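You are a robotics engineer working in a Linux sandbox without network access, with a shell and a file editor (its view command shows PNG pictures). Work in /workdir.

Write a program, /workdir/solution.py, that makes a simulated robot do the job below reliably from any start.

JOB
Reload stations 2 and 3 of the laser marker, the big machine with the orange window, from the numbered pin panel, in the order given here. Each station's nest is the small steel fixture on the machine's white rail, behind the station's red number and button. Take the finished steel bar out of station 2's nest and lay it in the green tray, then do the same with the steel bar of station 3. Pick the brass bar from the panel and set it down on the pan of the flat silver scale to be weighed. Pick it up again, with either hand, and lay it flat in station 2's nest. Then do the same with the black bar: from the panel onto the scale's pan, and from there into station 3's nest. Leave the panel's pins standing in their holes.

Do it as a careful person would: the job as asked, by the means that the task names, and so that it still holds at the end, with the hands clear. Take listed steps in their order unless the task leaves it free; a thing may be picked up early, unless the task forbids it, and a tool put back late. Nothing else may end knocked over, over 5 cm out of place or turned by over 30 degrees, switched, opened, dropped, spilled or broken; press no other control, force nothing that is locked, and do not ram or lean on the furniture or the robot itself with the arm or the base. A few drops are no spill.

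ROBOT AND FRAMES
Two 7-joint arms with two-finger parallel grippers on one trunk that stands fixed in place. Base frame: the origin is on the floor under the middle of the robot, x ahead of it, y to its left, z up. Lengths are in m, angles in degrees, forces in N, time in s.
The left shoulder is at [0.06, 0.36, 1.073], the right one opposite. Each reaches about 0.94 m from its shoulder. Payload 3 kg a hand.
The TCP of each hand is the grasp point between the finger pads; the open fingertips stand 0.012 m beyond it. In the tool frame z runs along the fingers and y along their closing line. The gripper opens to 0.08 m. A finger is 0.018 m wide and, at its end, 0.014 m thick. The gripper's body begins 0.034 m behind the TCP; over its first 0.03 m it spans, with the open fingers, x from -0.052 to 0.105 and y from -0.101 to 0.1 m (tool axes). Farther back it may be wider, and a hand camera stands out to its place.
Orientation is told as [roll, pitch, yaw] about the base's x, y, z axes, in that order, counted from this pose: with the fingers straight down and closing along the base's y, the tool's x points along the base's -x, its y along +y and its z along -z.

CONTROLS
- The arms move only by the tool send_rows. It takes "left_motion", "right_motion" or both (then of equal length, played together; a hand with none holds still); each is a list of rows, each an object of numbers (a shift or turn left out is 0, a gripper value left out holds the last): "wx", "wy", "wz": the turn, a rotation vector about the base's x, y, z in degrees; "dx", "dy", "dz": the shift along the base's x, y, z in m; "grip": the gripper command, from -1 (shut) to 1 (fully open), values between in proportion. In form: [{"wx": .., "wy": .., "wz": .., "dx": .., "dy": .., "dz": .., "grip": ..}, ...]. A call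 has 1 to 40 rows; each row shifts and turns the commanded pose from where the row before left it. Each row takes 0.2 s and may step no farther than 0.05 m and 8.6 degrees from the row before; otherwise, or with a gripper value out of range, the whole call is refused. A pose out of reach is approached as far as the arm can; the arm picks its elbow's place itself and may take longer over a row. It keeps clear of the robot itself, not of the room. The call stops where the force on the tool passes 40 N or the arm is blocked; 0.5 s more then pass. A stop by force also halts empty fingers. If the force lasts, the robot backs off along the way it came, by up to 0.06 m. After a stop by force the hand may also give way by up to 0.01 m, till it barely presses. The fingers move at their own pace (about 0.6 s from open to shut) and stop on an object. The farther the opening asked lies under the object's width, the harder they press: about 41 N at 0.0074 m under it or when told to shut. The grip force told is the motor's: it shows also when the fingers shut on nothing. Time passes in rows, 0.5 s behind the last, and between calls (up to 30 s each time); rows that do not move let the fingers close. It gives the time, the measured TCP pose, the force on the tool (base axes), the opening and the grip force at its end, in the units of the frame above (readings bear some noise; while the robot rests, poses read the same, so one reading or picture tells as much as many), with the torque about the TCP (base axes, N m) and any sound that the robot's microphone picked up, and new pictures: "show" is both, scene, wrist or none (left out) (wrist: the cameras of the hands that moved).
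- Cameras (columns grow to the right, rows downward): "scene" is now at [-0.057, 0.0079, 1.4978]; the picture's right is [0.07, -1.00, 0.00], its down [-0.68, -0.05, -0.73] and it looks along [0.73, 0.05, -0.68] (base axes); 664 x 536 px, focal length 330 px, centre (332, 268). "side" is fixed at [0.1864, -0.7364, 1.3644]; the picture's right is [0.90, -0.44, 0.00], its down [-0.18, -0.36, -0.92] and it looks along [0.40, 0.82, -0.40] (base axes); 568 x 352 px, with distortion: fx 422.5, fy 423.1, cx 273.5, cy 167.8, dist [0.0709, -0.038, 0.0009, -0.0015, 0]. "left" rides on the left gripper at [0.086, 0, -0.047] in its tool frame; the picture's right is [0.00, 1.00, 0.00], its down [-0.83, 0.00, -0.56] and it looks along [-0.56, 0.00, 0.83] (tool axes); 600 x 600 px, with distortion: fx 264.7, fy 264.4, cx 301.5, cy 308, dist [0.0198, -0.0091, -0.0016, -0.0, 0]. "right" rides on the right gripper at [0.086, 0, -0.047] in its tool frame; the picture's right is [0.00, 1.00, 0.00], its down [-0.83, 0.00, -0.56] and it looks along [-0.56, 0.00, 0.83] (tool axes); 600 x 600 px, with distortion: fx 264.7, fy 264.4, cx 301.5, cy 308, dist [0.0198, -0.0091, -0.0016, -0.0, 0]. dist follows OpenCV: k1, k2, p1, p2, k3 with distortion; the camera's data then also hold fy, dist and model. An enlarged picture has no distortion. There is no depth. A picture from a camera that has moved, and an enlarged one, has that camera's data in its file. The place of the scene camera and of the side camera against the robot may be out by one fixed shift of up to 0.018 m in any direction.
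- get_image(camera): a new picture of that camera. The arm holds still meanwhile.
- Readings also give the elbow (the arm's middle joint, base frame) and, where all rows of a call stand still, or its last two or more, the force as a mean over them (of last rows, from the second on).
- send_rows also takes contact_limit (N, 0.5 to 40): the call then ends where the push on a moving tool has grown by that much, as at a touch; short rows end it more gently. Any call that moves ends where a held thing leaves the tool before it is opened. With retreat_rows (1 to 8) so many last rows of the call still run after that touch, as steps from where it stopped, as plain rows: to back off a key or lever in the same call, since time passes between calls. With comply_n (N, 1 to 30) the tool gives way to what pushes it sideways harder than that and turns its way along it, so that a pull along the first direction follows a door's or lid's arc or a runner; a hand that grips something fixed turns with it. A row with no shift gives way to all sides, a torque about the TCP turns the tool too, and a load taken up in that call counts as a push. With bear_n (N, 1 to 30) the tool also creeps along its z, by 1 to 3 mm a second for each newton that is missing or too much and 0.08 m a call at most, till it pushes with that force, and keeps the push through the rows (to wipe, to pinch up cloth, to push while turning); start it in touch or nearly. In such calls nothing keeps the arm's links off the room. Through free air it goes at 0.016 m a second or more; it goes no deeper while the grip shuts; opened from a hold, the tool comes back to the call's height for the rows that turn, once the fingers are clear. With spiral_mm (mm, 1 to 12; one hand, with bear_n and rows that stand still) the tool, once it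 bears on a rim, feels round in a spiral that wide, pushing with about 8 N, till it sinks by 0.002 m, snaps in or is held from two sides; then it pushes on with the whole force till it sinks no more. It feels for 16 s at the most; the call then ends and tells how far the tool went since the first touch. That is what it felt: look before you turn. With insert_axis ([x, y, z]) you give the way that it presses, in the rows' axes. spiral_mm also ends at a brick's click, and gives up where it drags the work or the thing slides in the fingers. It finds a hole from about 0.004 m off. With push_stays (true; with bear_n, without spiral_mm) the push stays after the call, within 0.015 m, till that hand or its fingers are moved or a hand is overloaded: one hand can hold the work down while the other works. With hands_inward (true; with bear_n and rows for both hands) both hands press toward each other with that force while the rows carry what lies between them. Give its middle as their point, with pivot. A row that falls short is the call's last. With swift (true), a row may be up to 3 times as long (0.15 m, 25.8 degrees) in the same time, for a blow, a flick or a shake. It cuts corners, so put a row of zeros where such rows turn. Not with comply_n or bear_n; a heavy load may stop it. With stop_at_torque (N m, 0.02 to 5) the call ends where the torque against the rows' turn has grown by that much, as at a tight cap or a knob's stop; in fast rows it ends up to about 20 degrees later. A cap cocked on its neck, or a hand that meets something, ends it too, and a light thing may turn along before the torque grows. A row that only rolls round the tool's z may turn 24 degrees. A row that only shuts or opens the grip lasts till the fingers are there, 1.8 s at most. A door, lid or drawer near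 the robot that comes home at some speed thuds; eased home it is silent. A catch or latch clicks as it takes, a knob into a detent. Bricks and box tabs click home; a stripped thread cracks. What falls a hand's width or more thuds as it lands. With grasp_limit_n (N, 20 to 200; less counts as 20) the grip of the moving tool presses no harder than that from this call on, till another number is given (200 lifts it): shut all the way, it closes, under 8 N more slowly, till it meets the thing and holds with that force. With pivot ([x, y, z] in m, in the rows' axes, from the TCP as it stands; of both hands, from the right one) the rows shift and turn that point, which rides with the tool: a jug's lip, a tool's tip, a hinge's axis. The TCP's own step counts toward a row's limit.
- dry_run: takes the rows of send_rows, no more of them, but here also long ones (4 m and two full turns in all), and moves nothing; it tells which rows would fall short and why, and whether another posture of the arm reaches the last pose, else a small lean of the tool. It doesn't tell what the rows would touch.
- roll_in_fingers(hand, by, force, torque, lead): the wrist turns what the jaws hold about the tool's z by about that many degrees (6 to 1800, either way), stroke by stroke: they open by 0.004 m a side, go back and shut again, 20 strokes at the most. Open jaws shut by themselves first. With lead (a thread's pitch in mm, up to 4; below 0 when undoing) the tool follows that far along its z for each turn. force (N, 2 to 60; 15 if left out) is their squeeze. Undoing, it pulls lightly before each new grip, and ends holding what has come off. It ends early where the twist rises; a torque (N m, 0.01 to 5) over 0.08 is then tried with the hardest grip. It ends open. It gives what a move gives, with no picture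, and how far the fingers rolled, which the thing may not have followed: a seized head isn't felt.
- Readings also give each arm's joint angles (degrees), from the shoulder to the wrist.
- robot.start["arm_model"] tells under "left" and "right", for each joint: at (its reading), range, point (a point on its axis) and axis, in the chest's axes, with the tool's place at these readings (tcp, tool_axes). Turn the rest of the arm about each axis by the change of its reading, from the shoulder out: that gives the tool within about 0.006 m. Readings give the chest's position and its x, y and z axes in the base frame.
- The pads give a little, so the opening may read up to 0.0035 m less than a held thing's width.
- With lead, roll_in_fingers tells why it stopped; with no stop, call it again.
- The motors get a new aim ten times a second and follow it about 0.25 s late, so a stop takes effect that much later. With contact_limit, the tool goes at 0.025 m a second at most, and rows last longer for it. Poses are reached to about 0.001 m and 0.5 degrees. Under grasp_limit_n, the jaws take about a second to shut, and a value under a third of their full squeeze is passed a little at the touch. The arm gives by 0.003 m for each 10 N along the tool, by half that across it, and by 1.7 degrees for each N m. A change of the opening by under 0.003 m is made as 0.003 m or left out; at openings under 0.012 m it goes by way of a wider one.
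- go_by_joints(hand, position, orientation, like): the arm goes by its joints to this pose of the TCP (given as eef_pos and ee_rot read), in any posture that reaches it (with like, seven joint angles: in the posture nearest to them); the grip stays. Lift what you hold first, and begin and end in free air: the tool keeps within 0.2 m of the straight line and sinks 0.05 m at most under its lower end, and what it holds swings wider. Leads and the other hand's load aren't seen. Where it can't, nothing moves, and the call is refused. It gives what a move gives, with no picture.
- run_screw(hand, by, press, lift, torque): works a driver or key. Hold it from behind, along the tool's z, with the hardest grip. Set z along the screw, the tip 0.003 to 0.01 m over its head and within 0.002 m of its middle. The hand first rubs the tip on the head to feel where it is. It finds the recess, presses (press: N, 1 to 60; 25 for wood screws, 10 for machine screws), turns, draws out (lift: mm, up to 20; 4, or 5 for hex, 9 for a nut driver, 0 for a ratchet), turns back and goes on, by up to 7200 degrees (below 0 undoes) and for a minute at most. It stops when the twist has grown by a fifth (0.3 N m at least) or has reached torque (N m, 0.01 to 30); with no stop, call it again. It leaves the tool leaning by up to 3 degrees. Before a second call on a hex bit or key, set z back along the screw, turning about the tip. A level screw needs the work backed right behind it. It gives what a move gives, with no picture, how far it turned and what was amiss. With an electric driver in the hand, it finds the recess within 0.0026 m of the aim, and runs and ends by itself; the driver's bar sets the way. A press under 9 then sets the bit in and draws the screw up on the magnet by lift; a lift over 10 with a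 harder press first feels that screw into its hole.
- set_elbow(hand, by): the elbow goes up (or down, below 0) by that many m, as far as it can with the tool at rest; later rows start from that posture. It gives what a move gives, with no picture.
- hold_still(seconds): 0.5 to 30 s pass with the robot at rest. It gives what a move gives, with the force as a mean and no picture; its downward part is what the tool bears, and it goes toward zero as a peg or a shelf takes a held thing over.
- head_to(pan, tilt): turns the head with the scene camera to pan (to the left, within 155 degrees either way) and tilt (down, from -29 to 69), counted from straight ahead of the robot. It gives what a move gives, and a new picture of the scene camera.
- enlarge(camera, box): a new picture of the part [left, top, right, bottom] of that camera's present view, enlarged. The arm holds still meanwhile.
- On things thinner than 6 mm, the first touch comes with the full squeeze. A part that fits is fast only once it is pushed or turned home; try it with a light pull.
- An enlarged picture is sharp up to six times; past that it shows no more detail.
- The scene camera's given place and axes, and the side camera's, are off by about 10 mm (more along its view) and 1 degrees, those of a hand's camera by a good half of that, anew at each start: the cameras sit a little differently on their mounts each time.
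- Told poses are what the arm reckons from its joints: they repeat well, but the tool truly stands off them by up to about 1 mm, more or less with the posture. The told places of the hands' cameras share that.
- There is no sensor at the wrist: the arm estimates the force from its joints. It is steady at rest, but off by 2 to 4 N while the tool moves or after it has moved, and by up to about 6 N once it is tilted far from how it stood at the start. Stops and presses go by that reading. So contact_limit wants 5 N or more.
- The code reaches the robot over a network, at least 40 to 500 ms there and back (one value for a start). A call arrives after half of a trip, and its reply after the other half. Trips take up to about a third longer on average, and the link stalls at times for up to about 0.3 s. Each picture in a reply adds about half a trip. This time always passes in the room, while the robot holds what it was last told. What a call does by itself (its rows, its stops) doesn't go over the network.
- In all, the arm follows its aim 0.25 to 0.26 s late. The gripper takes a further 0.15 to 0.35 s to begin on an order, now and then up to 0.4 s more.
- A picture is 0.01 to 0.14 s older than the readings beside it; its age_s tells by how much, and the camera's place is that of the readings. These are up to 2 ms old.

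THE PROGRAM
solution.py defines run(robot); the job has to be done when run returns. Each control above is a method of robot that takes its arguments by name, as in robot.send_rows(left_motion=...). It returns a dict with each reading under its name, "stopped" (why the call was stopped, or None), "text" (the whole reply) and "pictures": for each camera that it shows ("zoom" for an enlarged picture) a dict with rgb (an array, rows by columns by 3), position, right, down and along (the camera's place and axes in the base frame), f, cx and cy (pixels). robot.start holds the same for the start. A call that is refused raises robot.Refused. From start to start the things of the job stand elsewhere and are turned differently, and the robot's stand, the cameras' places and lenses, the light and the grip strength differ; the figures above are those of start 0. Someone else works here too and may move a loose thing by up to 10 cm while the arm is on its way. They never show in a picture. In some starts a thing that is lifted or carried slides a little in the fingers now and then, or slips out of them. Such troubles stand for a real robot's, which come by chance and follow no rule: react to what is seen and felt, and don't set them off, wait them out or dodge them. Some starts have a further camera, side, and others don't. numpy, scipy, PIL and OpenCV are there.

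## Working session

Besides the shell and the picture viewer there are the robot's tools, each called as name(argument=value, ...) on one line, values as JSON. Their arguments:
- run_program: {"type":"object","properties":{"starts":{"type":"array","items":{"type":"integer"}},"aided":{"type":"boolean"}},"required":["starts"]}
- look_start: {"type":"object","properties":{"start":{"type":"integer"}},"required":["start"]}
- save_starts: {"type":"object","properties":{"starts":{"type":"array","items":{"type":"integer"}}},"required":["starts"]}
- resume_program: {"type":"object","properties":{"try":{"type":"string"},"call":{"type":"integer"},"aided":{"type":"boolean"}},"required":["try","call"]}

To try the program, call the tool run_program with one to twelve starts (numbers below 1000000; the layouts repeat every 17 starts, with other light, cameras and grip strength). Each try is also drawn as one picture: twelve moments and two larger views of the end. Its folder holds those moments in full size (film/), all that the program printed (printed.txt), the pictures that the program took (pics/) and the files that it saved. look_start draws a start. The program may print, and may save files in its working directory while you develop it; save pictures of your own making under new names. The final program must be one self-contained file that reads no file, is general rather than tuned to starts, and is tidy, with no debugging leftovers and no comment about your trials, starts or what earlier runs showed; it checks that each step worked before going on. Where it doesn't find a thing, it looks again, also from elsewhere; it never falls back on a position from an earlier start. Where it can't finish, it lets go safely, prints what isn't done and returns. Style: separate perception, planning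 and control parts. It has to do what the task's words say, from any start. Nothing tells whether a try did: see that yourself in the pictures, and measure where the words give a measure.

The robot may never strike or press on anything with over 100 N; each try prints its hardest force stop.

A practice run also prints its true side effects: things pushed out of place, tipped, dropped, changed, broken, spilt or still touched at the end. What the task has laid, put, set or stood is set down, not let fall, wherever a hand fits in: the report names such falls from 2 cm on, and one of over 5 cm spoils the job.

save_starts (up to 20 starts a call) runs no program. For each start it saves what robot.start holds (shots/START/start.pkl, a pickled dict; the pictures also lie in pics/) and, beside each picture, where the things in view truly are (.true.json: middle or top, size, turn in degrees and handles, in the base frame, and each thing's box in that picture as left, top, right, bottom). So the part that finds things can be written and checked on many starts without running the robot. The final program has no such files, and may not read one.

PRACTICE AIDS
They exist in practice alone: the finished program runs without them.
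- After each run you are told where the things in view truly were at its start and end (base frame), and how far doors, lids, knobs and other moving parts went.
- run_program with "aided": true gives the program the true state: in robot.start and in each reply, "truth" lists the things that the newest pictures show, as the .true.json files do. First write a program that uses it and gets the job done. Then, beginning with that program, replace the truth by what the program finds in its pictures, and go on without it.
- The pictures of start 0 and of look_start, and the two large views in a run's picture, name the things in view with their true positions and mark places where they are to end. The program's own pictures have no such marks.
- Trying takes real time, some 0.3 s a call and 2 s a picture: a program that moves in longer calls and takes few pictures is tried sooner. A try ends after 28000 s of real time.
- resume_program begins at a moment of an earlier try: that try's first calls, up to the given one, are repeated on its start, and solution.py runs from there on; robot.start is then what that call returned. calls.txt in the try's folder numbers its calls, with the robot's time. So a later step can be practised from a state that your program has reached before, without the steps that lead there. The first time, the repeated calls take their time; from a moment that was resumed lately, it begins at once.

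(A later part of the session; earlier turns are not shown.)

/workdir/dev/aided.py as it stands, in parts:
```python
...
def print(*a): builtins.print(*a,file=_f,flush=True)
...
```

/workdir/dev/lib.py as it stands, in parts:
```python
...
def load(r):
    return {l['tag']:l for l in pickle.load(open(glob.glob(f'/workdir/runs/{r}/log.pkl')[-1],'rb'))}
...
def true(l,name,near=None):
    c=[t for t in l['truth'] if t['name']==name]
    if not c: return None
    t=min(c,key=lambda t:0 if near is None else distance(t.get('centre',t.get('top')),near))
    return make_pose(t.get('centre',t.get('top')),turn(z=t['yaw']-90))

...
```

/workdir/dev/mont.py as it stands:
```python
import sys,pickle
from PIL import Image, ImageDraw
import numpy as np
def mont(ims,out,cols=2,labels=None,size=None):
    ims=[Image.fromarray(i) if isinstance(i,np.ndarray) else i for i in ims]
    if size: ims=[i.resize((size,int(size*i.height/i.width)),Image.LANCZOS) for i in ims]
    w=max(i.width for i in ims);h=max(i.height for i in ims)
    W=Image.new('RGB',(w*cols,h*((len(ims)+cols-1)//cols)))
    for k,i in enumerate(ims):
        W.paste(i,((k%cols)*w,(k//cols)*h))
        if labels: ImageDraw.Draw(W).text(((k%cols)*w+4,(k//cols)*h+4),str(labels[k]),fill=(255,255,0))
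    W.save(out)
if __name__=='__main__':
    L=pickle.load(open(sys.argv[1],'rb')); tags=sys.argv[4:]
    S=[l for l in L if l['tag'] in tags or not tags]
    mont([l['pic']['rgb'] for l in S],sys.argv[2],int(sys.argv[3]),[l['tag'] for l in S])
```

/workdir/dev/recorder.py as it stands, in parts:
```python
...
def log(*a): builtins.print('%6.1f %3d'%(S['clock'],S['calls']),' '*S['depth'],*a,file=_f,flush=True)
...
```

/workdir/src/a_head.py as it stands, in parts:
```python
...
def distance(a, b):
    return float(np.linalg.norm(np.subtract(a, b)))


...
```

```bash
cd /workdir && cat > dev/t7.py <<'EOF'
from lib import *
import json
T=json.load(open(glob.glob('shots/3/pics/*scene*.true.json')[0]))
T=T if isinstance(T,list) else T.get('things',T)
o=np.array([t for t in T if t['name']=='parts scale pan'][0].get('top'))
for t in T:
    p=np.array(t.get('centre',t.get('top'))); q=(p-[o[0],o[1],0])@M*1e3
    if np.hypot(*q[:2])<620: print(t['name'][:34].ljust(34),q.round(0),np.round(np.array(t.get('size',[0]))*1e3),t.get('yaw'))
for r in sorted(glob.glob('runs/007_*')):
    Ls=pickle.load(open(r+'/log.pkl','rb')); last={}
    for l in Ls:
        for t in l.get('truth') or []:
            if t['name'] in('brass bar','black aluminium bar'):
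                p=np.array(t['centre'])
                if t['name'] in last and abs(p[2]-.897)<.003 and abs(last[t['name']][0][2]-.897)<.003 and distance(p,last[t['name']][0])>.01: print(r,l['tag'],t['name'],(p-last[t['name']][0])@M*1e3,t['yaw']-last[t['name']][1])
                last[t['name']]=(p,t['yaw'])
EOF
python3 dev/t7.py
```

```text
steel bar                          [ -22. -473.  921.] [13. 70.  6.] 135.0
done tray                          [-175.   78.  879.] [182.  92.] 135.0
steel bar                          [-272. -473.  921.] [13. 70.  6.] 135.0
brass bar                          [269.  11. 965.] [13. 70.  6.] 135.0
parts scale pan                    [  0.   0. 894.] [146. 140.] -135.0
station two nest                   [ -22. -473.  918.] [15. 73.] 135.0
black aluminium bar                [270.  82. 965.] [13. 70.  6.] 135.0
station three nest                 [-272. -473.  918.] [15. 73.] 135.0
locating pin                       [244.  93. 963.] [ 6.  6. 17.] 135.0
locating pin                       [244.  71. 963.] [ 6.  6. 17.] 135.0
locating pin                       [244.  22. 963.] [ 6.  6. 17.] 135.0
locating pin                       [296.  93. 963.] [ 6.  6. 17.] 135.0
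locating pin                       [296.  71. 963.] [ 6.  6. 17.] 135.0
locating pin                       [243.   0. 963.] [ 6.  6. 17.] 135.0
locating pin                       [296.  21. 963.] [ 6.  6. 17.] 135.0
locating pin                       [296.   0. 963.] [ 6.  6. 17.] 135.0
runs/007_start1 blaR_pick0_hover black aluminium bar [ 5.66 66.47 -1.  ] 3.0
runs/007_start1 blaR_pick0_far black aluminium bar [ 3.54 31.82  0.  ] 4.0
runs/007_start10 blaR_pick0_hover black aluminium bar [26.87 67.88 -1.  ] 1.0
runs/007_start10 blaR_pick0_far black aluminium bar [4.24 9.9  0.  ] 0.0
runs/007_start13 blaR_pick0_hover black aluminium bar [14.85 95.46 -1.  ] 5.0
runs/007_start16 blaR_pick0_hover black aluminium bar [-7.78 72.83  1.  ] 1.0
```

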